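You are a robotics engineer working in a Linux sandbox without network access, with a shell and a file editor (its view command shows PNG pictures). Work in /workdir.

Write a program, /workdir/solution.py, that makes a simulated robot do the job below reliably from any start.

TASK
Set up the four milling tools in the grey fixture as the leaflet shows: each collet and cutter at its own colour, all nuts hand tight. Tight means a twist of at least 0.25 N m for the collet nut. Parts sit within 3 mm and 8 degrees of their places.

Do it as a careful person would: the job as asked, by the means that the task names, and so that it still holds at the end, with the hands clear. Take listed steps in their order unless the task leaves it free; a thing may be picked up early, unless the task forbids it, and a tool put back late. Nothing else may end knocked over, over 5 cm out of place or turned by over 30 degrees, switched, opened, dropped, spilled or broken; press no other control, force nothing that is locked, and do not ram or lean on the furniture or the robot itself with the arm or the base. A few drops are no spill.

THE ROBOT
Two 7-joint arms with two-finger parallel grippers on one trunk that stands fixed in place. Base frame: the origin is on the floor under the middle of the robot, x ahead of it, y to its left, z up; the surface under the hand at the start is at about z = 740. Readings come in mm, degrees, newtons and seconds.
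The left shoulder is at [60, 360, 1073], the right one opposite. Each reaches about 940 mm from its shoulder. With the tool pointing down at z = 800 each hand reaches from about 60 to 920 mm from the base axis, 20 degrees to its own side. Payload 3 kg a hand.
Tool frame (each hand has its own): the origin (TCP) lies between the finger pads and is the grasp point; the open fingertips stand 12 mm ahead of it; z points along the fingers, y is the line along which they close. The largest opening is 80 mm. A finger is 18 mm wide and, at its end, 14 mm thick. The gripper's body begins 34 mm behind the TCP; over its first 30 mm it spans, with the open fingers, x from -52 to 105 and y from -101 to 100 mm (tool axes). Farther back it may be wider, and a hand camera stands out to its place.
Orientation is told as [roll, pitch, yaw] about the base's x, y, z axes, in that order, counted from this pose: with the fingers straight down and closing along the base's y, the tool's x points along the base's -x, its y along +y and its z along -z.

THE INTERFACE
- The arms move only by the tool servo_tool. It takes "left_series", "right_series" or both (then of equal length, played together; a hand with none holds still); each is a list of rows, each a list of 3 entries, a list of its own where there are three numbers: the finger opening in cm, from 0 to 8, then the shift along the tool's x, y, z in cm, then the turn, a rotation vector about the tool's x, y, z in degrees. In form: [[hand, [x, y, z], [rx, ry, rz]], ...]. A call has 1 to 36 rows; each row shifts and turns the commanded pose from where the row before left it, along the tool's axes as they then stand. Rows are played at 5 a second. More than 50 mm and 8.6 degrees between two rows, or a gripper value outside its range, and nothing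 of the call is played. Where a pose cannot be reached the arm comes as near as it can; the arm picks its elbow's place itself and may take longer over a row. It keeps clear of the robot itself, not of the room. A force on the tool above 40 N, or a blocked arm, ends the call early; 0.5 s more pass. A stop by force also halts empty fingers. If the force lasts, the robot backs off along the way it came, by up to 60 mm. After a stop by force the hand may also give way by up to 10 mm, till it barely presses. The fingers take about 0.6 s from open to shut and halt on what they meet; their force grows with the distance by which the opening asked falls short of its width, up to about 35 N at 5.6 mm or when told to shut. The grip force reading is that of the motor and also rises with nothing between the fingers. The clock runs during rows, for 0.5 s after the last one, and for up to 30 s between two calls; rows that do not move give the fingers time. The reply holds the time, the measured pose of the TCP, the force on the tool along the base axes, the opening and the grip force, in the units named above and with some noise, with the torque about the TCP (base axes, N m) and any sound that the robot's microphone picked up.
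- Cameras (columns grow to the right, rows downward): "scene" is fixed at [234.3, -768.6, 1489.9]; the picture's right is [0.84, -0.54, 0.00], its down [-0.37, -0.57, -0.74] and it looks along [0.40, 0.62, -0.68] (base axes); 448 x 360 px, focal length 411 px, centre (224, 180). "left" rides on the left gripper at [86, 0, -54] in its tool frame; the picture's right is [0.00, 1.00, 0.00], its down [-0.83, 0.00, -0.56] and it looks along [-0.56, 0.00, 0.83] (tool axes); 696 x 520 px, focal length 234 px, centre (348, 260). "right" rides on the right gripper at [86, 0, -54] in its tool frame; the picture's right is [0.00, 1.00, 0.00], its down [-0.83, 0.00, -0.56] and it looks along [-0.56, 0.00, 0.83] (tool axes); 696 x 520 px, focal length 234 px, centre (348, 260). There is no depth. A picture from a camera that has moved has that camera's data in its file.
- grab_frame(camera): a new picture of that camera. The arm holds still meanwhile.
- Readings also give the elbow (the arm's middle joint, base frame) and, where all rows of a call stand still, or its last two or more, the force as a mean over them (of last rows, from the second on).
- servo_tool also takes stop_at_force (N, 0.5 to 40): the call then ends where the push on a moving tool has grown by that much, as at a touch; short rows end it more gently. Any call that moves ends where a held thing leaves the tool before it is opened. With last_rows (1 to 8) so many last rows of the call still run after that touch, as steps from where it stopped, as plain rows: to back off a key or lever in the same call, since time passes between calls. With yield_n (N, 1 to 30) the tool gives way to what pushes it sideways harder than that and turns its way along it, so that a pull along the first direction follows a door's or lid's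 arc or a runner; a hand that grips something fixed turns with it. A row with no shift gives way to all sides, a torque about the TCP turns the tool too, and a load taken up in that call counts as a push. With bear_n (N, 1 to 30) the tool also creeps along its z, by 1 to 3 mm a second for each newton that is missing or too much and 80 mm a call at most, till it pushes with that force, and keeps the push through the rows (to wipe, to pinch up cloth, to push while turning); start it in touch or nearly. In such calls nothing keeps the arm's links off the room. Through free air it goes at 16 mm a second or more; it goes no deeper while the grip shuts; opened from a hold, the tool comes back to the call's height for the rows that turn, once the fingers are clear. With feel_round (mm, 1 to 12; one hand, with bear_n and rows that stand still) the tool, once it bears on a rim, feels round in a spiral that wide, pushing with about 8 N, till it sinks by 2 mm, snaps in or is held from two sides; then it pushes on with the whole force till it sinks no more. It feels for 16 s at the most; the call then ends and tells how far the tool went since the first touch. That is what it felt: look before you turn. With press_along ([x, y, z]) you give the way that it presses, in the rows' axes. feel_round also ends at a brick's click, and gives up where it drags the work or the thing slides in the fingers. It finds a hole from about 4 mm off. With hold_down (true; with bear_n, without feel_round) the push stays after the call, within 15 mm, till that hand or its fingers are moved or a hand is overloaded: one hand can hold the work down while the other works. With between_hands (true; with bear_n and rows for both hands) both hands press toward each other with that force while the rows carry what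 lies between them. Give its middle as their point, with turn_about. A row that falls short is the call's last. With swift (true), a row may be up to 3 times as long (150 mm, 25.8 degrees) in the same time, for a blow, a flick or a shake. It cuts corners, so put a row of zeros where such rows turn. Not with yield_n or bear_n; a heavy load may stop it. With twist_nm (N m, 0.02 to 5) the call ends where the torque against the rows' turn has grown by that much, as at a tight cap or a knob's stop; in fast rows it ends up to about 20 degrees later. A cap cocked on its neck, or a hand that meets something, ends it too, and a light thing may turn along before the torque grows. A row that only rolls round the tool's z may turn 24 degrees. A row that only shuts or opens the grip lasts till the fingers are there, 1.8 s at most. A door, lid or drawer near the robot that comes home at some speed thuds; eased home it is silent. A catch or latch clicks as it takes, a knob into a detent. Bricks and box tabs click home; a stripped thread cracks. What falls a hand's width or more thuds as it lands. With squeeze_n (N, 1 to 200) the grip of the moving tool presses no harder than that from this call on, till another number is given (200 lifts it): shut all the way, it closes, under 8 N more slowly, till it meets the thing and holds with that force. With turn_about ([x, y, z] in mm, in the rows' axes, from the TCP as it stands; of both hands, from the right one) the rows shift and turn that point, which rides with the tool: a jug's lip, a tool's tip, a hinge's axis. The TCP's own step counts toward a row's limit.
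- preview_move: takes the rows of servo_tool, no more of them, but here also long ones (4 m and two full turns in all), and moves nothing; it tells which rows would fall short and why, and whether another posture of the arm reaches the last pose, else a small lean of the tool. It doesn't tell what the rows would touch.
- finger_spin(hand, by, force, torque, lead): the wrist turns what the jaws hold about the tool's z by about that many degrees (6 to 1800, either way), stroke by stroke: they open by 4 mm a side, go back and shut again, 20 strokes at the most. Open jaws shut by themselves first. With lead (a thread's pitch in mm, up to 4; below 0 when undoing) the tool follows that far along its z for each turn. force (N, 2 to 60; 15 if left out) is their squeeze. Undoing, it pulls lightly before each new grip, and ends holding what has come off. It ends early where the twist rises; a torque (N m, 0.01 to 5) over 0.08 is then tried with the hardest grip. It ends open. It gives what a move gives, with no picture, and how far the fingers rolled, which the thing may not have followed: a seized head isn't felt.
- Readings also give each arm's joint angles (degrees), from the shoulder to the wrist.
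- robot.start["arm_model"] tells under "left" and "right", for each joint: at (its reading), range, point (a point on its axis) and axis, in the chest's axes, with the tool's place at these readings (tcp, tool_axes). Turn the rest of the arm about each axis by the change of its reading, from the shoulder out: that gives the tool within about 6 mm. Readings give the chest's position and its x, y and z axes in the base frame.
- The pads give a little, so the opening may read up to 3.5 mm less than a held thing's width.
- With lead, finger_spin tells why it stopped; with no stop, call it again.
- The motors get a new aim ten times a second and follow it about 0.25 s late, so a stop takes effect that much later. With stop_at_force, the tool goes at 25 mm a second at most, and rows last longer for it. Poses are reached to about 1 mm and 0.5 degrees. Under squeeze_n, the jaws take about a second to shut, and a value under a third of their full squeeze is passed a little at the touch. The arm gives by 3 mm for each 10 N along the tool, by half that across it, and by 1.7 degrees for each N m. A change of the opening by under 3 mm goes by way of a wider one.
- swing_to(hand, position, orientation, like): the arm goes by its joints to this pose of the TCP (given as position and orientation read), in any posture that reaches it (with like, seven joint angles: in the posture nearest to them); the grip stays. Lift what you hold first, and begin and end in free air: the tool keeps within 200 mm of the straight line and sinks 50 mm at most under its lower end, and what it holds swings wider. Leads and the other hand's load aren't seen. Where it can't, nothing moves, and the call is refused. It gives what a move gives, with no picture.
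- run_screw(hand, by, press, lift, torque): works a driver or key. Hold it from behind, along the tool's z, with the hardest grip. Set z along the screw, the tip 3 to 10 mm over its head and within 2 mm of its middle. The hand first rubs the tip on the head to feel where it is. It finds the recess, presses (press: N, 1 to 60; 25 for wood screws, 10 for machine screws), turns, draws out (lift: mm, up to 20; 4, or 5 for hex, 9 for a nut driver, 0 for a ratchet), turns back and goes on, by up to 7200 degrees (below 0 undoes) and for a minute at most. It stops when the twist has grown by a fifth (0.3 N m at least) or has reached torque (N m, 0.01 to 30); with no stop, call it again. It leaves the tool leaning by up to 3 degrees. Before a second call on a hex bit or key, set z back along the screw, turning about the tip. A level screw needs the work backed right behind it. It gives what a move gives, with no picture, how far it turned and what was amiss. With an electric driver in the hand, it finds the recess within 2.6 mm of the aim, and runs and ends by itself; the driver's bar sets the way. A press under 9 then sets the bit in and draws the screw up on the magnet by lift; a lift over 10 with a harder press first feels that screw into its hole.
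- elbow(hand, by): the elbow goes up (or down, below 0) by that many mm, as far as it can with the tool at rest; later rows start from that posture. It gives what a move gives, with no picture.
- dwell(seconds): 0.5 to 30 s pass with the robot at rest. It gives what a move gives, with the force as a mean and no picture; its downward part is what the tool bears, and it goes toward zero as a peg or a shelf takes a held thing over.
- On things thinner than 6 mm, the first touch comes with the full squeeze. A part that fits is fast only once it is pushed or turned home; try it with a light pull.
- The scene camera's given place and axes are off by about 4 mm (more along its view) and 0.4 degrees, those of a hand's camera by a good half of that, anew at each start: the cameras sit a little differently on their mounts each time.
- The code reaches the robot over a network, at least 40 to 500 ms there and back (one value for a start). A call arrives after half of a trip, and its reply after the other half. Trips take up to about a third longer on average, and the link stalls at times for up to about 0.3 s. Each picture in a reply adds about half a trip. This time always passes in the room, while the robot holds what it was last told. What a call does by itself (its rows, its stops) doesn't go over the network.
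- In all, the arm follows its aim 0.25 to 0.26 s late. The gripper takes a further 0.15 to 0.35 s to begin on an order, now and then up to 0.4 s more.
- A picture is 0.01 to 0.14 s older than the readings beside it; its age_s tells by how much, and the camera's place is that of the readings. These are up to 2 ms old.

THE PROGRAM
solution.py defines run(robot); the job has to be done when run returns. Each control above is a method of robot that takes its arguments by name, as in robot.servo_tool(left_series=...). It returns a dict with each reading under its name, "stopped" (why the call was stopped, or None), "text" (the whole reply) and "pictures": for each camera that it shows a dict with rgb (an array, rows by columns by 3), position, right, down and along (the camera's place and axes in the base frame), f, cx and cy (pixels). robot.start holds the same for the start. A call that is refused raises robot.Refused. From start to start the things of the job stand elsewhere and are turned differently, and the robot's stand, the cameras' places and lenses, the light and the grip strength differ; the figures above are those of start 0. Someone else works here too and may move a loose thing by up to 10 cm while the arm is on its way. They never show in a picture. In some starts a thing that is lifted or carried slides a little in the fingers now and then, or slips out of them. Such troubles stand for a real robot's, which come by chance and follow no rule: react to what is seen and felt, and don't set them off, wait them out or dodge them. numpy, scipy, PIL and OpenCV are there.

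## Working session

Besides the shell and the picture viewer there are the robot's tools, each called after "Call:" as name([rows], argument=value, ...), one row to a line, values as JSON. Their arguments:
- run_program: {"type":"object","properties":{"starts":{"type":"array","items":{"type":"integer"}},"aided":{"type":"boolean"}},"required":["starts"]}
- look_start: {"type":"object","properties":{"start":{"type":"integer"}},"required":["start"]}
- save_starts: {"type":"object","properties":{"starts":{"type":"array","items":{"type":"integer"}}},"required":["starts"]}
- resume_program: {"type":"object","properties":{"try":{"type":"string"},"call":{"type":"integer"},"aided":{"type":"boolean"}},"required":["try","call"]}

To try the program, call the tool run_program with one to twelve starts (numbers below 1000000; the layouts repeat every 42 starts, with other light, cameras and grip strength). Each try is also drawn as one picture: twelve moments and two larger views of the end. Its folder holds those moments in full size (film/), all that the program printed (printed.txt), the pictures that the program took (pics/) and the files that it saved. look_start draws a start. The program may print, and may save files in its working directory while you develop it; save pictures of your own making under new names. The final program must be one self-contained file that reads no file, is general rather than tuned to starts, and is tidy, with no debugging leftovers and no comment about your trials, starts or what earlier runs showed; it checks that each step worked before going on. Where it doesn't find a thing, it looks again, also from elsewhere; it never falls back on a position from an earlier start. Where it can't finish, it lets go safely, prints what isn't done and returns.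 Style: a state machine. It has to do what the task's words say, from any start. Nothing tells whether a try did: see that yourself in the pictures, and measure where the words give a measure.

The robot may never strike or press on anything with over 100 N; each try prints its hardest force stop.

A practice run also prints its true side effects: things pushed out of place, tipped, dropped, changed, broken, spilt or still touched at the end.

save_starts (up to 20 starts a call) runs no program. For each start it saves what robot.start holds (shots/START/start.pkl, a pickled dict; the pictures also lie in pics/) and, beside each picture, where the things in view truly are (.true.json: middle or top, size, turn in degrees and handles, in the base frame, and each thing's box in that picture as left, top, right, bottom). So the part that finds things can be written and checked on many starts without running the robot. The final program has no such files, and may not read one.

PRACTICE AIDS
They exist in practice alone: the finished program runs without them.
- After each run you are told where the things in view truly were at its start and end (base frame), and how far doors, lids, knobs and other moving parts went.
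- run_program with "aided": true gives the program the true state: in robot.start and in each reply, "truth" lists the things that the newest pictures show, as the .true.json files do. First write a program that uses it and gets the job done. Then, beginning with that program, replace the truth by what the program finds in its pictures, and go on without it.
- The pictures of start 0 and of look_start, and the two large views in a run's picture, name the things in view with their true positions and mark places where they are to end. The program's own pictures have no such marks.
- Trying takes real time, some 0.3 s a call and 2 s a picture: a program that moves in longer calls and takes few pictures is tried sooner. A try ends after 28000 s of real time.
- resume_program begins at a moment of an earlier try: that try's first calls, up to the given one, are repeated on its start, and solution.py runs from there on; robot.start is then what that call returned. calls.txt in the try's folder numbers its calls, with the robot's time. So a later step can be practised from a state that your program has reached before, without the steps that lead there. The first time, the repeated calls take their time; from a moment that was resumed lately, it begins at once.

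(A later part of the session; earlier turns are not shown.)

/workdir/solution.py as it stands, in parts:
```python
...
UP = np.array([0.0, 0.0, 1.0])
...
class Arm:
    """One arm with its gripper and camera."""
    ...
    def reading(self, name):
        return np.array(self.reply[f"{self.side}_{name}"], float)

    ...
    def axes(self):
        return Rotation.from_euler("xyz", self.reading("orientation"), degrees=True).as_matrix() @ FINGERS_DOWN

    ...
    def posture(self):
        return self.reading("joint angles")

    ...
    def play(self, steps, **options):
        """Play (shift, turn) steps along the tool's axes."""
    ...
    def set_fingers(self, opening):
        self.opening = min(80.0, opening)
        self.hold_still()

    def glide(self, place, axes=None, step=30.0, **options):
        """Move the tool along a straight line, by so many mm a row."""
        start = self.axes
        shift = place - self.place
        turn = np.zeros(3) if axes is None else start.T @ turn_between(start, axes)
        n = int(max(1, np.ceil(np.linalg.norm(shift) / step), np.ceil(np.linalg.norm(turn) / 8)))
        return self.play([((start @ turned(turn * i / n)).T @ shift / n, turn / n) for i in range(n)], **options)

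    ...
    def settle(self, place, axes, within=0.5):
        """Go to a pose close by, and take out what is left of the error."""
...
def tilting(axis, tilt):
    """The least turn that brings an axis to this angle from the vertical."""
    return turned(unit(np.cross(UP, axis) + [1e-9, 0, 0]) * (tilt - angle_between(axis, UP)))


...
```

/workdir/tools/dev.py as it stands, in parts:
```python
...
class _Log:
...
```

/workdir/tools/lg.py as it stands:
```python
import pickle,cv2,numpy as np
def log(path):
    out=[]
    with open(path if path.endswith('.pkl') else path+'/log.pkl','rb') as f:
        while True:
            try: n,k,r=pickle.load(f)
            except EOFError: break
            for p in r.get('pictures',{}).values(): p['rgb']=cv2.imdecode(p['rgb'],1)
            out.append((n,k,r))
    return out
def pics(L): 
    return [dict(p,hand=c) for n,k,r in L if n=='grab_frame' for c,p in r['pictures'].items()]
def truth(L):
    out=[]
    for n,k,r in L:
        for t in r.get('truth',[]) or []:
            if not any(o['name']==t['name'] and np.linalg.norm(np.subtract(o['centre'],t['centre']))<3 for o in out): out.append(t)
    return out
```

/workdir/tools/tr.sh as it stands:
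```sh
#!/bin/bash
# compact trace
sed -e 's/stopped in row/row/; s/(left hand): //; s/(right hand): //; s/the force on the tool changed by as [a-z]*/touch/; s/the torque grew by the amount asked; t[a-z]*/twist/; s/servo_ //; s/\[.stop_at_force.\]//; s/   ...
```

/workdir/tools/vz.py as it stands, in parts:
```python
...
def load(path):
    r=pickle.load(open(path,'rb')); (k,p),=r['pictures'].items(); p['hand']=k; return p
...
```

```bash
cd /workdir; cat /tmp/dry.txt; tools/tr.sh runs/014_start1; cat runs/014_start1/printed.txt
```

```text
1 108s l4 r6 l9 [holder@486,-52 w28 l2] l3 | l1 r2 r1 r8/22 | r0 r0 r0 r0 | r2 r2/20 l3 l6/30 |
2 61s r2 l4 l4 [holder@790,138 w16 l5] r4 | r1 r1 r1 r2/20 | r0 r0 r0 r0 | r2 r2/20 l2 r6/30 |
4 75s [nut@840,1 w42 r3/30] r3 l6 [holder@808,359 w32 l2] r4 [holder@820,171 w16 l5] r4 | r1 r1 r1 r2/20 | r0 r0 r0 r0 | r2 r2 r2/20 l2/20 |
12 64s l3 r7 [holder@828,244 w16 l5] l3 [holder@586,150 w16 l7] l3 | l2/20 r2 r1 r3/20 | r0 r0 r0 r0 | r2 r2/20 l2 r4/20 |
13 73s r3 l4 [holder@728,259 w28 l3] l3 [holder@590,-138 w16 l4] r4 | r1 r1 r4/30 r6/30 | r0 r0 r0 r0 | r2/20 r3 r3 r4 |
15 79s r3 [holder@820,317 w32 l5] l3 [holder@830,178 w28 l4] l3 [holder@550,170 w16 l5] l3 | l1 r3 r2/20 [collet@667,-267 w34 r18] l6/34 | r1 r0 r0 r0 | r2 l2 r4 r7 |
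18 54s r3 r3 r8 [holder@756,186 w32 l3] l3 | l1 l1 r2 r1 | r0 r0 r0 r0 | l3 l4/30 r6/30 r8 |
24 60s r3 l4 l4 r9 | r1 r1 r1 l2 | r1 r0 r0 r0 | r2 r2/20 l3 r4/20 |
32 56s r3 r3 [holder@732,47 w16 l9] l2 [holder@912,136 w49 l10] l3 | r2 r1 r1/20 r2/20 | r0 r0 r0 r0 | r3 l4/20 r8 r7/30 |
35 63s l7 r8 [holder@838,14 w16 r5] r3 [holder@726,-115 w16 r7] r3 | r1 r1 r1 r1 | r0 r0 r0 r0 | r2 r2/20 r4/30 r3/30 |
38 76s [nut@823,-25 w42 r1/20] l3 l7 [holder@828,299 w32 l2] l3 [holder@696,117 w16 l5] r4 | r1 r1 r1 r1 | r0 r0 r0 r0 | r2 r2/20 r2/20 l3 |
41 111s r3 l6 [holder@561,96 w32 l2] l3 [holder@466,121 w28 l2] l3 | l2/20 r2 r1 r4/30 | r0 r0 r0 r0 | r2 l3 l4 r6/20 |
#0 t=0 survey
 found 3 16 least 0.59 [array([ 0.2, -0.5, 3.7, 0. , 0. , -0.1]), array([-0.2, 0.5, -5.3, 0.1, 0.1, -0.1])]
#53 t=71 pick holder [486. 111.4 762.7] left cost 3.8 w32 lean 40 RED
 see #59 holder g=0.66 moved [ 1. -0.2 -0.2] 0.2 err [ 1. 0.1 -0.4] tilt 90.3/90
#65 t=123 insert
 see #71 holder g=0.62 (kept 0.62 slid 0.62) moved [0.7 0.3 0.8] 2.2 err [1.4 1. 0.4] tilt 2.4/3
 #77 row 3 touch z 863.3 F [0.0, 0.6, -4.4] w 31.7 
#79 t=148 check
 #82 row 21 touch z 891.8 F [0.3, 0.6, 1.1] w 11.6 
 proud 7.8 err [ 0.9 0.9 -7. ] tilt 0.0/0
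#83 t=158 seat
 #89 ['twist_nm'] None z 858.6 F [-0.7, 1.1, 8.3] w 31.3 
#91 t=179 check
 #94 row 24 touch z 884.1 F [-0.6, -0.4, 0.3] w 12.3 
 proud 0.1 err [-0.1 -0.1 0. ] tilt 0.0/0
#95 t=189 pick holder [698.8 -55.5 762.4] right cost 6.0 w32 lean 31 BLUE
 see #102 holder g=0.66 moved [-0.1 -0.5 0.1] 0.1 err [-0.3 -0.9 -0.5] tilt 90.5/90
#107 t=221 insert
 see #112 holder g=0.61 (kept 0.61 slid 0.62) moved [-0.8 -0.9 0.6] 0.5 err [-1.2 -0.3 0.3] tilt 0.8/1
 #117 row 36 touch z 861.7 F [-0.2, 0.0, -3.9] w 31.5 
#119 t=245 check
 #122 row 22 touch z 891.5 F [1.2, -0.5, 0.1] w 12.5 
 proud 7.5 err [-1.4 -0.3 -7. ] tilt 0.0/0
#123 t=256 seat
 #129 ['twist_nm'] row 19 twist z 857.6 F [0.8, -0.2, -0.8] w 30.6 
#131 t=272 check
 #134 row 26 touch z 884.2 F [-0.2, 0.1, 0.1] w 11.5 
 proud 0.2 err [-0.4 -0.3 -0. ] tilt 0.0/0
#135 t=282 pick holder [420.3 247.3 762.8] left cost 8.2 w49 lean 29 YELLOW
 see #140 holder g=0.54 moved [ 0.6 -0.7 0.1] 0.3 err [-0. 0.5 -0.1] tilt 89.2/90
#146 t=319 insert
 see #152 holder g=0.47 (kept 0.47 slid 0.52) moved [ 0.1 -0.4 1.4] 0.3 err [0.5 0. 2. ] tilt 0.3/0
 #154 row 36 touch z 835.8 F [0.6, -0.8, -4.4] w 49.1 
#156 t=340 check
 #160 row 21 touch z 891.7 F [0.2, -0.3, -0.1] w 11.7 
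 proud 7.7 err [ 0.8 0.5 -7. ] tilt 0.0/0
#161 t=352 seat
 #168 ['twist_nm'] row 30 twist z 858.4 F [-0.2, -1.4, -0.1] w 30.7 
#170 t=373 check
 #173 row 24 touch z 884.3 F [0.4, 0.0, -0.3] w 11.8 
 proud 0.3 err [-0.2 -0.5 0. ] tilt 0.0/0
#174 t=383 pick holder [485.3 -51.6 762.8] left cost 1.7 w28 lean 10 aside
 see #178 holder g=0.66 moved [ 1. 0.1 -0. ] 0.3 err [ 0.2 0.4 -0.2] tilt 90.4/90
#184 t=406 put_down
 rests [460.7 39. 763. ] 0.75 err [ 0.7 -0. -0. ] tilt 90.3/90
#202 t=434 pick holder [460.7 39. 763. ] right cost 3.9 w32 lean 40 GREEN
 see #209 holder g=0.67 moved [-1.3 -1. -0.1] 0.1 err [-0.6 -1. -0.2] tilt 90.3/90
#214 t=464 insert
 see #220 holder g=0.63 (kept 0.63 slid 0.64) moved [-1.9 -0.8 -0.5] 1.8 err [-1.2 -0.7 0.7] tilt 2.2/2
 #224 row 3 touch z 863.1 F [0.4, -0.7, -2.8] w 31.5 
#226 t=488 check
 #230 row 22 touch z 891.6 F [-0.2, -1.0, 0.7] w 12.4 
 proud 7.6 err [-2.3 -0.9 -7. ] tilt 0.0/0
#231 t=500 seat
 #238 ['twist_nm'] None z 865.7 F [1.2, 1.6, 10.0] w 30.5 
 #239 ['twist_nm'] row 21 twist z 857.9 F [-0.2, 0.9, 0.4] w 30.6 
#241 t=525 check
 #244 row 24 touch z 884.3 F [-0.3, -0.6, -0.3] w 11.9 
 proud 0.3 err [-0.3 0.1 -0. ] tilt 0.0/0
#245 t=535 pick green collet [ 824.6 -374.2 757. ] right cost 0.6 w24 lean 0 GREEN
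 see #248 green collet g=0.53 moved [0.5 0. 0. ] 0.1 err [ 0.1 -0.2 0. ] tilt 0.1/0
#253 t=551 insert
 see #257 green collet g=0.50 (kept 0.50 slid 0.53) moved [-0.5 0.2 -0.6] 2.1 err [-0.4 0.4 -1. ] tilt 2.0/0
 see #257 holder g=0.56 moved [-0.2 0.3 -0. ] 0.4 err [-0.5 0.4 -0. ] tilt 0.4/0
 #261 row 16 touch z 884.7 F [0.7, 0.1, 0.2] w 23.2 
#263 t=566 check
 #266 row 24 touch z 894.3 F [0.7, 0.7, 0.6] w 8.1 
 proud 0.3 err [-1.3 -0.9 -0. ] tilt 0.0/0
#267 t=576 pick red collet [ 709.1 -320.1 757. ] right cost 0.7 w24 lean 0 RED
 see #270 red collet g=0.55 moved [-0.8 0.5 -0. ] 0.1 err [-0.7 -0.6 0. ] tilt 0.0/0
#275 t=592 insert
 see #279 red collet g=0.57 (kept 0.57 slid 0.57) moved [-1.4 -0. -0.6] 0.2 err [-1.7 0.5 -0.8] tilt 0.4/0
 see #279 holder g=0.62 moved [-1.2 -0.2 -0.1] 0.1 err [-1.3 -0.3 -0.1] tilt 0.1/0
 #284 row 16 touch z 884.5 F [0.0, 0.0, 0.5] w 22.8 
#286 t=609 check
 #289 row 24 touch z 894.4 F [0.4, 0.2, -0.8] w 7.7 
 proud 0.4 err [-0.1 -0.1 0. ] tilt 0.0/0
#290 t=619 pick yellow collet [ 533.3 -214.2 757. ] right cost 0.7 w24 lean 0 YELLOW
 see #294 yellow collet g=0.54 moved [ 0.7 -0.2 0.2] 0.1 err [ 0. -0.4 0.2] tilt 0.1/0
#299 t=637 insert
 see #303 yellow collet g=0.49 (kept 0.49 slid 0.49) moved [ 0.6 -0.5 -0.6] 0.9 err [ 1.1 -0.7 -0.6] tilt 1.0/0
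 see #303 holder g=0.54 moved [ 0.2 0.1 -0. ] 0.2 err [-0. -0.4 -0. ] tilt 0.2/0
 #307 row 17 touch z 884.4 F [0.9, 0.0, -0.2] w 23.0 
#309 t=652 check
 #312 row 24 touch z 894.3 F [-0.4, -0.2, 0.3] w 7.9 
 proud 0.3 err [-0.2 -0.5 0. ] tilt 0.0/0
#313 t=662 pick blue collet [ 614.4 -353.3 750.6] right cost 7.8 w24 lean 23 BLUE
 see #317 blue collet g=0.64 moved [ 0.2 -0.5 -0.1] 1.1 err [-0.4 -0.8 -0.5] tilt 82.9/83
#323 t=677 insert
 see #329 blue collet g=0.60 (kept 0.60 slid 0.64) moved [-0.2 0.3 -0.7] 2.3 err [-0.5 1.4 0.3] tilt 2.3/1
 see #329 holder g=0.52 moved [-0.6 0.9 0.1] 0.0 err [-1. 0.6 0.1] tilt 0.0/0
 #334 row 15 touch z 886.5 F [0.8, 0.2, -0.5] w 23.4 
#336 t=699 check
 #340 row 25 touch z 894.1 F [-0.3, 0.6, 0.9] w 9.2 
 proud 0.1 err [ 0.6 -0.3 -0. ] tilt 0.0/0
#341 t=712 pick blue cutter [ 698.6 -477.4 781. ] right cost 0.5 w15.6 lean 0 BLUE
 see #344 blue cutter g=0.58 moved [ 0.8 1.4 -0.1] 0.1 err [ 0.4 0.9 -0.1] tilt 0.1/0
#349 t=729 insert
 see #353 blue cutter g=0.42 (kept 0.42 slid 0.45) moved [-0.4 -0.5 -0.6] 3.2 err [-0.7 -0.1 -0.7] tilt 3.3/1
 see #353 holder g=0.48 moved [-0.6 0.4 0. ] 0.2 err [-1.1 0.1 0. ] tilt 0.2/0
 #355 row 5 touch z 936.6 F [-0.3, -1.1, 0.6] w 15.1 
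 #356 ['feel_round'] row 3 it sank and bears again, or is held fro z 903.0 F [0.3, 0.6, 0.0] w 15.1 
 #357 row 3 touch z 903.0 F [0.7, 0.8, -0.7] w 15.1 
#359 t=747 check
 #362 row 25 touch z 928.0 F [-0.2, 0.5, 0.3] w 0.0 
 proud 0.0 err [-0.4 -1.3 -0. ] tilt 0.0/0
#363 t=757 pick yellow cutter [ 758.6 -474.5 781. ] right cost 0.5 w14 lean 0 YELLOW
 see #366 yellow cutter g=0.61 moved [-0.2 0.5 -0.1] 0.2 err [-0.6 0. 0.4] tilt 0.2/0
#371 t=774 insert
 see #375 yellow cutter g=0.64 (kept 0.64 slid 0.65) moved [-1.6 0.6 0.1] 1.1 err [-1. 0.4 -0.8] tilt 0.9/0
 see #375 holder g=0.47 moved [-1. 0.7 -0.3] 0.2 err [-1.2 0.2 -0.3] tilt 0.2/0
 #380 row 21 touch z 903.1 F [0.2, -0.2, 0.1] w 12.6 
#382 t=792 check
 #385 row 24 touch z 931.2 F [-0.1, 0.1, -0.4] w 0.0 
 proud 0.2 err [0.8 0.5 0.5] tilt 0.0/0
#386 t=802 pick green cutter [ 578.9 -483. 781. ] right cost 0.5 w11.4 lean 0 GREEN
 see #390 green cutter g=0.61 moved [0.6 0.5 0.1] 0.1 err [0.5 0.5 0.1] tilt 0.1/0
#395 t=819 insert
 see #400 green cutter g=0.66 (kept 0.66 slid 0.66) moved [-0.5 0.7 -0.8] 0.5 err [-1. 1.2 -0.6] tilt 0.8/1
 see #400 holder g=0.47 moved [-0.4 -0. 0.3] 0.2 err [-0.7 0.1 0.3] tilt 0.2/0
 #405 row 6 touch z 935.9 F [-0.2, -0.5, 0.1] w 11.0 
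 #406 ['feel_round'] None z 901.0 F [-1.1, 0.7, 7.3] w 10.9 
 #407 row 2 touch z 901.1 F [1.2, 1.5, 1.0] w 10.9 
#409 t=857 check
 #412 row 25 touch z 930.1 F [-0.1, 0.1, -0.2] w 0.0 
 proud 0.1 err [-0.3 0.1 -0. ] tilt 0.0/0
#413 t=866 pick red cutter [ 638.7 -480.2 781. ] right cost 0.5 w12 lean 0 RED
 see #417 red cutter g=0.66 moved [ 0. 0.3 -0.1] 0.1 err [-0.2 0.1 -0.1] tilt 0.1/0
#422 t=881 insert
 see #426 red cutter g=0.66 (kept 0.66 slid 0.69) moved [-1.4 -0.6 0.2] 1.3 err [-0.6 -0.2 0.2] tilt 1.5/0
 see #426 holder g=0.50 moved [-1. -0.2 0.1] 0.1 err [-1.1 -0.3 0.1] tilt 0.1/0
 #429 row 21 touch z 902.5 F [0.5, 1.0, -0.4] w 10.9 
#431 t=896 check
 #434 row 25 touch z 926.3 F [-0.3, -0.5, 0.8] w 0.0 
 proud 0.3 err [-0.1 0.9 0. ] tilt 0.0/0
#435 t=906 pick nut [ 774.5 -296.7 752.4] right cost 1.8 w42 lean 10 BLUE
 see #439 nut g=0.72 moved [-0.8 0.5 0.1] 0.2 err [-1.3 -0.2 0.5] tilt 0.2/0
#445 t=925 insert
 see #449 nut g=0.70 (kept 0.70 slid 0.70) moved [-2.5 -0.2 -0.8] 0.4 err [-3.4 -0.7 -0.9] tilt 0.4/0
 see #449 holder g=0.51 moved [-0.8 -0.3 0.1] 0.3 err [-1.2 -0.6 0.1] tilt 0.3/0
 #454 row 31 touch z 894.1 F [0.1, 0.6, 0.1] w 41.4 
#456 t=944 check
 #459 row 22 touch z 904.8 F [0.6, 0.0, 0.5] w 28.4 
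 proud 6.3 err [-0.4 -0.3 -6. ] tilt 0.0/0
#460 t=953 tighten
 #470 finger ['torque'] None z 889.0 F [0.3, -0.5, 0.2] w 63.6 840.0
 #471 finger ['torque'] None z 887.7 F [0.3, 0.5, 0.3] w 63.7 840.0
 #472 finger ['torque'] the twist at the wrist rose to the torque asked for z 888.2 F [-0.5, 0.1, 0.7] w 62.7 32.0
#474 t=1110 check
 #477 row 25 touch z 898.8 F [-0.4, -0.5, 0.3] w 27.8 
 proud 0.3 err [-0.4 -1.3 -0. ] tilt 0.0/0
#478 t=1120 pick nut [ 736. -184.9 752.4] right cost 2.1 w42 lean 20 GREEN
 see #483 nut g=0.71 moved [-1. -0.3 0. ] 0.1 err [-1. -1.3 0.5] tilt 0.1/0
#489 t=1143 insert
 see #493 nut g=0.66 (kept 0.66 slid 0.64) moved [-2.4 -0.7 -0. ] 0.2 err [-3.6 -0.4 -0.2] tilt 0.2/0
 see #493 holder g=0.49 moved [-0.6 -0.7 0.2] 0.2 err [-0.9 -0.6 0.2] tilt 0.2/0
 #497 row 29 touch z 896.6 F [-0.1, 0.1, 0.2] w 40.7 
#499 t=1161 check
 #502 row 22 touch z 904.7 F [0.4, 0.4, 0.3] w 28.5 
 proud 6.2 err [-0.3 0.1 -6. ] tilt 0.0/0
#503 t=1170 tighten
 #510 finger ['torque'] None z 886.8 F [-0.1, -0.7, -0.2] w 63.4 840.0
 #511 finger ['torque'] the twist at the wrist rose to the torque asked for z 886.3 F [-1.2, 0.3, 0.6] w 63.5 645.0
#513 t=1313 check
 #516 row 24 touch z 898.8 F [-0.2, -0.5, 0.4] w 28.5 
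 proud 0.3 err [-0.3 0.1 -0. ] tilt 0.0/0
#517 t=1323 pick nut [733. 72.2 752.4] left cost 3.2 w42 lean 10 RED
 see #523 nut g=0.72 moved [ 0.9 -0. -0. ] 0.1 err [0.9 0.2 0.4] tilt 0.1/0
#528 t=1342 insert
 see #532 nut g=0.66 (kept 0.66 slid 0.64) moved [0.9 0.3 0.3] 0.4 err [ 1.5 -0.1 0.2] tilt 0.3/0
 see #532 holder g=0.51 moved [0.3 0.6 0.1] 0.0 err [0.2 0.5 0.2] tilt 0.0/0
 #536 row 31 touch z 891.3 F [0.5, 0.0, -2.9] w 40.5 
#538 t=1360 check
 #541 row 21 touch z 905.0 F [0.0, 0.0, -0.1] w 28.3 
 proud 6.5 err [-0.1 -0.1 -6. ] tilt 0.0/0
#542 t=1369 tighten
 #547 finger ['torque'] None z 887.0 F [0.4, -0.9, 0.4] w 63.5 840.0
 #548 finger ['torque'] None z 887.2 F [0.3, -1.0, -0.9] w 63.7 840.0
 #549 finger ['torque'] None z 893.8 F [-0.4, 0.2, -0.2] w 61.5 651.0
 #550 finger ['torque'] the force on the tool passed its limit at 40 N (the readings are from z 899.3 F [-0.9, -0.3, 1.3] w 11.2 37.0
#552 t=1593 check
 #555 row 24 touch z 898.8 F [-1.0, 0.7, 0.7] w 28.0 
 proud 0.3 err [-0.1 0.9 0. ] tilt 0.0/0
#556 t=1603 tighten
 #563 finger ['torque'] the twist at the wrist rose to the torque asked for z 893.5 F [-0.7, 0.5, -0.7] w 61.9 272.0
#565 t=1649 check
 #568 row 24 touch z 898.6 F [-0.7, 0.4, 0.3] w 27.8 
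 proud 0.1 err [-0.1 0.9 0. ] tilt 0.0/0
#569 t=1659 pick nut [827.3 -18.5 752.4] left cost 6.2 w42 lean 30 YELLOW
 see #573 nut g=0.73 moved [ 0.5 0.6 -0.1] 0.1 err [0.8 0.1 0.3] tilt 0.1/0
#578 t=1675 insert
 see #582 nut g=0.57 (kept 0.57 slid 0.56) moved [ 0.6 -0. 0.6] 0.1 err [ 0.6 -0.5 0.7] tilt 0.2/0
 see #582 holder g=0.55 moved [ 0.7 0.6 -0.1] 0.4 err [ 0.5 1.1 -0.1] tilt 0.4/0
 #585 row 30 touch z 891.0 F [0.3, -0.4, 0.9] w 40.5 
#587 t=1693 check
 #590 row 21 touch z 904.8 F [-0.7, 0.0, 0.4] w 27.4 
 proud 6.3 err [-0.2 -0.5 -6. ] tilt 0.0/0
#591 t=1703 tighten
 #599 finger ['torque'] None z 888.4 F [0.8, 0.7, 0.7] w 63.8 840.0
 #600 finger ['torque'] the twist at the wrist rose to the torque asked for z 889.3 F [0.4, -1.2, 0.1] w 63.4 678.0
#602 t=1838 check
 #605 row 25 touch z 898.7 F [-0.8, 0.1, 0.2] w 28.3 
 proud 0.2 err [-0.2 -0.5 0. ] tilt 0.0/0
#606 t=1848 finish
end #608 t=1853 setbacks 0
```

View /workdir/runs/014_start1/film.png

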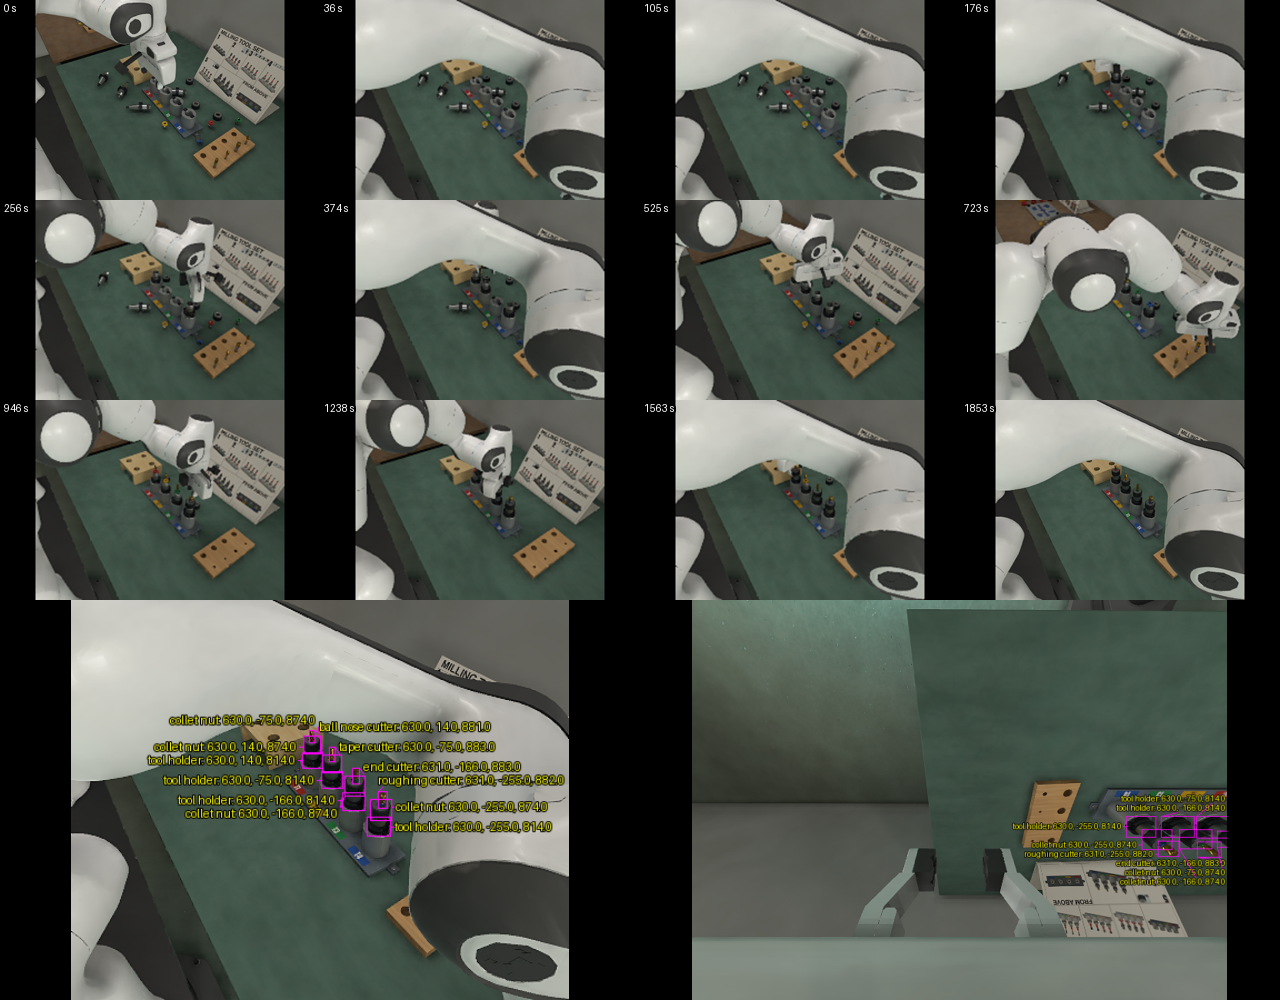

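```bash
cd /workdir/tools; python3 - <<'E'
from lg import *
import pickle
out=[]
with open('../runs/014_start1/log.pkl','rb') as f:
    while True:
        try: n,k,r=pickle.load(f)
        except EOFError: break
        r.pop('pictures',None); out.append((n,k,r))
for i in (469,470,471,472,510,511,546,547,548,549,550,562,563,599,600):
    n,k,r=out[i]; h=k.get('hand') or ('left' if 'left_series' in k else 'right')
    nut=[(t['centre'],t['yaw']) for t in r.get('truth',[]) if 'nut' in t['name'] and abs(t['centre'][1]-r[h+'_position'][1])<9]
    print(i,n,r['t'],r[h+'_position'],r[h+'_orientation'],r[h+'_joint angles'][6],r.get('strokes'),r.get('fingers rolled'),nut,[x for x in r if x not in out[469][2]])
print(out[549][2]['text'][:900]); print(out[563][2]['text'][:600])
E
ls ../runs/014_start1 | head -30; sed -n '545,552p' ../runs/014_start1/calls.txt | cut -c1-400
```

```text
469 servo_tool 968.3 [629.9, -256.6, 890.8] [0.0, 0.0, 59.7] -49.3 None None [([630.0, -256.0, 880.0], 146.0)] []
470 finger_spin 1024.2 [630.0, -256.1, 889.0] [0.0, -0.1, -60.2] 64.9 6 840.0 [([630.0, -256.0, 876.0], 26.0)] ['fingers rolled', 'strokes']
471 finger_spin 1091.8 [630.4, -255.7, 887.7] [0.0, -0.3, -0.8] 8.5 6 840.0 [([630.0, -256.0, 874.0], 126.0)] ['fingers rolled', 'strokes']
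472 finger_spin 1106.7 [630.9, -255.9, 888.2] [0.0, -0.2, -41.4] 47.0 2 32.0 [([630.0, -255.0, 874.0], 127.0)] ['fingers rolled', 'strokes']
510 finger_spin 1238.4 [629.9, -165.8, 886.8] [-0.4, -0.5, -60.3] 74.7 6 840.0 [([630.0, -166.0, 876.0], 6.0)] ['fingers rolled', 'strokes']
511 finger_spin 1309.9 [629.8, -166.1, 886.3] [-0.3, -0.4, 57.8] -36.3 7 645.0 [([630.0, -166.0, 874.0], 103.0)] ['fingers rolled', 'strokes']
546 servo_tool 1378.0 [630.0, 14.8, 889.9] [0.0, 0.0, -80.0] -47.4 None None [([630.0, 15.0, 880.0], -75.0)] ["left joints allow a turn about the tool's z of"]
547 finger_spin 1433.2 [629.5, 14.4, 887.0] [0.1, 0.5, 158.9] -153.4 6 840.0 [([630.0, 14.0, 876.0], 166.0)] ['fingers rolled', 'strokes']
548 finger_spin 1501.7 [629.7, 14.2, 887.2] [0.6, 0.7, -141.3] -96.9 6 840.0 [([630.0, 14.0, 874.0], -98.0)] ['fingers rolled', 'strokes']
549 finger_spin 1563.1 [630.2, 13.9, 893.8] [-0.3, 1.2, 106.2] -200.5 6 651.0 [([630.0, 14.0, 874.0], -100.0)] ['fingers rolled', 'strokes']
550 finger_spin 1589.7 [630.1, 14.5, 899.3] [-0.3, -0.6, -51.4] -15.0 1 37.0 [([630.0, 14.0, 874.0], -97.0)] ['stops so far', 'fingers rolled', 'strokes']
562 servo_tool 1613.0 [629.9, 14.9, 890.0] [-0.1, -0.1, -79.8] -47.8 None None [([630.0, 14.0, 874.0], -97.0)] ["left joints allow a turn about the tool's z of", 'stops so far']
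563 finger_spin 1645.6 [630.0, 14.4, 893.5] [0.0, 0.1, -177.4] -134.8 4 272.0 [([630.0, 14.0, 874.0], -97.0)] ['stops so far', 'fingers rolled', 'strokes']
599 finger_spin 1769.7 [629.6, -74.7, 888.4] [-0.4, -0.7, 159.4] -148.8 6 840.0 [([630.0, -75.0, 876.0], -84.0)] ['stops so far', 'fingers rolled', 'strokes']
600 finger_spin 1834.3 [629.7, -75.1, 889.3] [-1.3, -0.5, -147.2] -98.6 6 678.0 [([630.0, -75.0, 874.0], 19.0)] ['stops so far', 'fingers rolled', 'strokes']
t: 1563.1
left_position: [630.2, 13.9, 893.8]
left_orientation: [-0.3, 1.2, 106.2]
left_contact_force: [-0.4, 0.2, -0.2]
left_mean force: [0.02, -0.22, -0.02]
left_torque: [0.02, -0.03, 0.01]
left_gripper_width: 61.5
left_grasp_force: 0.0
left_joint angles: [-9.2, 43.4, 47.6, 98.8, -38.0, 54.1, -200.5]
left_elbow: [323.6, 340.2, 1266.4]
right_position: [411.3, -712.0, 1104.3]
right_orientation: [0.1, -0.1, 0.0]
right_contact_force: [-0.2, 0.1, -0.3]
right_mean force: [0.17, 0.12, -0.09]
right_torque: [0.01, 0.04, 0.0]
right_gripper_width: 28.5
right_grasp_force: 0.1
right_joint angles: [-41.3, -10.0, -3.7, 125.0, -0.5, 65.0, -44.7]
right_elbow: [75.7, -381.2, 1400.4]
chest position: [0.1, 0.0, 1073.0]
chest axes: [[1.0, 0.0, 0.0], [0.0, 1.0, 0.0], [0.0, 0.0, 1.0]]
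fingers rolled: 651.0
strokes: 6
t: 1645.6
left_position: [630.0, 14.4, 893.5]
left_orientation: [0.0, 0.1, -177.4]
left_contact_force: [-0.7, 0.5, -0.7]
left_mean force: [0.27, 0.16, 0.01]
left_torque: [0.02, -0.01, 0.0]
left_gripper_width: 61.9
left_grasp_force: 0.0
left_joint angles: [9.2, 35.1, 25.2, 99.3, -18.8, 49.8, -134.8]
left_elbow: [293.3, 289.8, 1287.5]
right_position: [411.3, -712.0, 1104.3]
right_orientation: [0.1, -0.1, 0.0]
right_contact_force: [0.2, 0.2, 0.1]
right_mean force: [-0.18, -0.13, 0.06]
right_torque: [0.01, 0.0, -0.04]
right_gripper_width: 28.5
right_grasp_force: 0.0
right_joint angles: [-41.2, -10
calls.txt
film
film.png
log.pkl
pics
printed.txt
reviews.pkl
solution.py
state0053.pkl
state0095.pkl
state0135.pkl
state0174.pkl
state0202.pkl
state0245.pkl
state0267.pkl
state0290.pkl
state0313.pkl
state0341.pkl
state0363.pkl
state0386.pkl
state0413.pkl
state0435.pkl
state0478.pkl
state0517.pkl
state0569.pkl
state0606.pkl
trace.txt
545 1376.2 s servo_tool
546 1378.0 s servo_tool
547 1433.2 s finger_spin
548 1501.7 s finger_spin
549 1563.1 s finger_spin
550 1589.7 s finger_spin
551 1591.4 s servo_tool
552 1593.2 s servo_tool
```

```bash
cd /workdir; cat src/*.py tools/dev.py > solution.py; cat >> solution.py <<'E'

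def run(robot):
    global _L
    _L=_Log(robot); arm=Arm(_L,'right'); Z=np.zeros(3); t0=_tm.time()
    def show(tag,st=None):
        nut=[(t['centre'][2],t['yaw']) for t in _L.truth or [] if 'nut' in t['name'] and abs(t['centre'][1]+256)<9]
        print(tag,arm.reply['t'],arm.place,arm.reading('orientation'),'j7',arm.posture[6],'F',arm.reading('contact_force'),'Tz %.2f'%arm.reading('torque')[2],'w',arm.width,arm.reading('grasp_force'),nut,str(st)[:40] if st else '')
    P=np.array([630,-255.5,890.5]); show('start')
    arm.set_fingers(54)
    arm.glide(P+UP*55)
    d=-45-125-arm.posture[6]; n=int(abs(d)/24)+1
    arm.play([(Z,UP*d/n)]*n); show('rolled')
    A=tilting(-arm.axes[:,2],0)@arm.axes
    arm.glide(P,A,step=10); arm.settle(P,A,.8); show('down')
    for i in range(8):
        arm.set_fingers(0)
        st=arm.play([(Z,UP*24)]*10,twist_nm=.2); show('stroke',st)
        if st: break
        arm.opening=54; arm.play([(Z,Z)]+[(Z,-UP*24)]*10); show('  back'); arm.settle(P,A,1.2)
    def steps(d,n):
        for i in range(n):
            arm.play([(Z,UP*d)]); show('  step %+.1f'%d)
    arm.set_fingers(54); arm.set_fingers(0); show('regrip'); steps(-.5,8)
    arm.set_fingers(54); arm.set_fingers(0); show('regrip'); steps(.7,14)
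    arm.set_fingers(54); arm.set_fingers(0); show('regrip'); steps(-.5,10)
    arm.set_fingers(54); arm.set_fingers(0); show('regrip')
    st=arm.play([(Z,UP*2)]*30,twist_nm=.35); show('slow',st)
    arm.set_fingers(54); arm.set_fingers(0); show('regrip'); steps(-.5,8)
E
```

```text
(no output)
```

Call:
resume_program(try="014_start1", call=460, aided=true)

```text
start 1: the program ran to its end; ended at 1073 s after 83 calls; force stops 0; side effects: tool nut3 is still touched; picture: runs/015_start1/film.png
truly, at the start (base frame, mm): tool holder middle [486.0, 111.0, 763.0], turned -140.0 degrees; red collet middle [709.0, -319.0, 757.0], turned 62.0 degrees; ball nose cutter middle [639.0, -480.0, 779.0], turned -177.0 degrees; tool holder middle [486.0, -52.0, 763.0], turned -32.0 degrees; yellow collet middle [534.0, -214.0, 757.0], turned -158.0 degrees; taper cutter middle [759.0, -474.0, 781.0], turned -177.0 degrees; tool holder middle [421.0, 246.0, 763.0], turned 45.0 degrees; green collet middle [825.0, -374.0, 757.0], turned 14.0 degrees; end cutter middle [579.0, -483.0, 781.0], turned -177.0 degrees; tool holder middle [699.0, -55.0, 763.0], turned -39.0 degrees; blue collet middle [615.0, -353.0, 751.0], turned 175.0 degrees; roughing cutter middle [699.0, -477.0, 780.0], turned -177.0 degrees; collet nut middle [733.0, 72.0, 752.0], turned -73.0 degrees; collet nut middle [827.0, -18.0, 752.0], turned 21.0 degrees; collet nut middle [736.0, -184.0, 752.0], turned 136.0 degrees; collet nut middle [775.0, -296.0, 752.0], turned 114.0 degrees
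truly, at the end (base frame, mm): tool holder middle [630.0, 15.0, 814.0], turned -88.0 degrees; red collet middle [630.0, 15.0, 865.0], turned 112.0 degrees; tool holder middle [630.0, -166.0, 814.0], turned 90.0 degrees; yellow collet middle [630.0, -76.0, 865.0], turned -178.0 degrees; taper cutter middle [630.0, -76.0, 883.0], turned -118.0 degrees; tool holder middle [630.0, -75.0, 814.0], turned 91.0 degrees; green collet middle [630.0, -166.0, 865.0], turned 65.0 degrees; end cutter middle [630.0, -166.0, 883.0], turned -116.0 degrees; tool holder middle [630.0, -255.0, 814.0], turned 92.0 degrees; blue collet middle [630.0, -255.0, 865.0], turned 115.0 degrees; roughing cutter middle [631.0, -256.0, 882.0], turned -133.0 degrees; collet nut middle [733.0, 72.0, 752.0], turned -73.0 degrees; collet nut middle [827.0, -18.0, 752.0], turned 21.0 degrees; collet nut middle [736.0, -184.0, 752.0], turned 136.0 degrees; collet nut middle [630.0, -255.0, 874.0], turned 132.0 degrees; collet block middle [668.0, -448.0, 750.0], turned -87.0 degrees
 w 40.0 27.1 [(874.0, 137.0)] 
  step -0.5 1049.1 [ 630.3 -255.7  889.8] [  0.2   0.4 153. ] j7 -141.7 F [0.7 0.5 0.2] Tz 0.01 w 40.0 26.9 [(874.0, 138.0)] 
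  step -0.5 1050.0 [ 630.3 -255.7  889.8] [  0.2   0.4 153.5] j7 -142.1 F [-0.3  0.5  1. ] Tz 0.03 w 40.0 26.8 [(874.0, 138.0)] 
  step -0.5 1051.0 [ 630.3 -255.6  889.8] [  0.2   0.4 154.1] j7 -142.6 F [0.1 0.  0.4] Tz 0.02 w 40.0 27.9 [(874.0, 139.0)] 
  step -0.5 1051.9 [ 630.3 -255.6  889.8] [  0.2   0.4 154.5] j7 -143.1 F [0.1 0.4 0.4] Tz -0.03 w 40.0 27.4 [(874.0, 139.0)] 
  step -0.5 1052.8 [ 630.4 -255.6  889.8] [  0.2   0.4 155. ] j7 -143.5 F [-0.5  0.2  0.8] Tz -0.06 w 40.0 26.8 [(874.0, 140.0)] 
  step -0.5 1053.8 [ 630.3 -255.6  889.8] [  0.2   0.4 155.5] j7 -143.9 F [-0.1  0.   0.3] Tz -0.05 w 40.0 26.9 [(874.0, 140.0)] 
  step -0.5 1054.7 [ 630.3 -255.6  889.8] [  0.2   0.4 155.9] j7 -144.3 F [-0.2  0.2  0.6] Tz -0.07 w 40.0 27.3 [(874.0, 141.0)] 
  step -0.5 1055.6 [ 630.3 -255.6  889.8] [  0.2   0.4 156.3] j7 -144.7 F [-0.6 -0.7 -0.2] Tz -0.12 w 40.0 27.0 [(874.0, 141.0)] 
regrip 1058.7 [ 630.3 -255.6  889.8] [  0.2   0.4 156.8] j7 -145.2 F [ 0.1  1.  -0.4] Tz 0.05 w 40.6 26.8 [(874.0, 141.0)] 
slow 1062.2 [ 630.1 -255.3  889.8] [  0.2   0.5 143.1] j7 -132.0 F [-1.1 -0.6  0.7] Tz 0.02 w 40.6 26.7 [(874.0, 128.0)] stopped in row 8 (right hand): the torqu
regrip 1065.7 [ 630.1 -255.3  889.8] [  0.2   0.5 143.1] j7 -132.0 F [0.4 0.4 0. ] Tz 0.05 w 40.4 26.6 [(874.0, 128.0)] 
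  step -0.5 1066.7 [ 629.9 -255.5  889.9] [  0.2   0.5 143.6] j7 -132.5 F [ 0.3  0.2 -0.5] Tz -0.05 w 40.4 26.5 [(874.0, 129.0)] 
  step -0.5 1067.6 [ 629.9 -255.5  889.9] [  0.2   0.5 144.1] j7 -133.0 F [-0.8 -0.5 -0.6] Tz 0.01 w 40.4 27.4 [(874.0, 129.0)] 
  step -0.5 1068.5 [ 629.6 -255.3  889.9] [  0.2   0.5 144.6] j7 -133.4 F [ 2.1 -1.2  0.1] Tz 0.03 w 40.4 27.3 [(874.0, 130.0)] 
  step -0.5 1069.5 [ 629.6 -255.2  889.9] [  0.2   0.5 145.1] j7 -133.8 F [-1.5  0.   3.8] Tz -0.06 w 40.4 26.9 [(874.0, 130.0)] 
  step -0.5 1070.5 [ 629.6 -255.2  889.9] [  0.2   0.5 145.5] j7 -134.3 F [-0.9 -0.2  3.8] Tz -0.11 w 40.4 26.7 [(874.0, 131.0)] 
  step -0.5 1071.4 [ 629.7 -255.2  889.9] [  0.2   0.5 145.9] j7 -134.7 F [0.1 0.1 1.8] Tz -0.07 w 40.4 27.0 [(874.0, 131.0)] 
  step -0.5 1072.3 [ 629.9 -255.2  889.9] [  0.1   0.5 146.4] j7 -135.2 F [ 0.3 -0.6  2.9] Tz 0.00 w 40.4 27.1 [(874.0, 132.0)] 
  step -0.5 1073.2 [ 630.  -255.2  889.9] [  0.1   0.5 146.8] j7 -135.6 F [ 3.5  1.2 -0.9] Tz -0.16 w 40.4 27.0 [(874.0, 132.0)]
```

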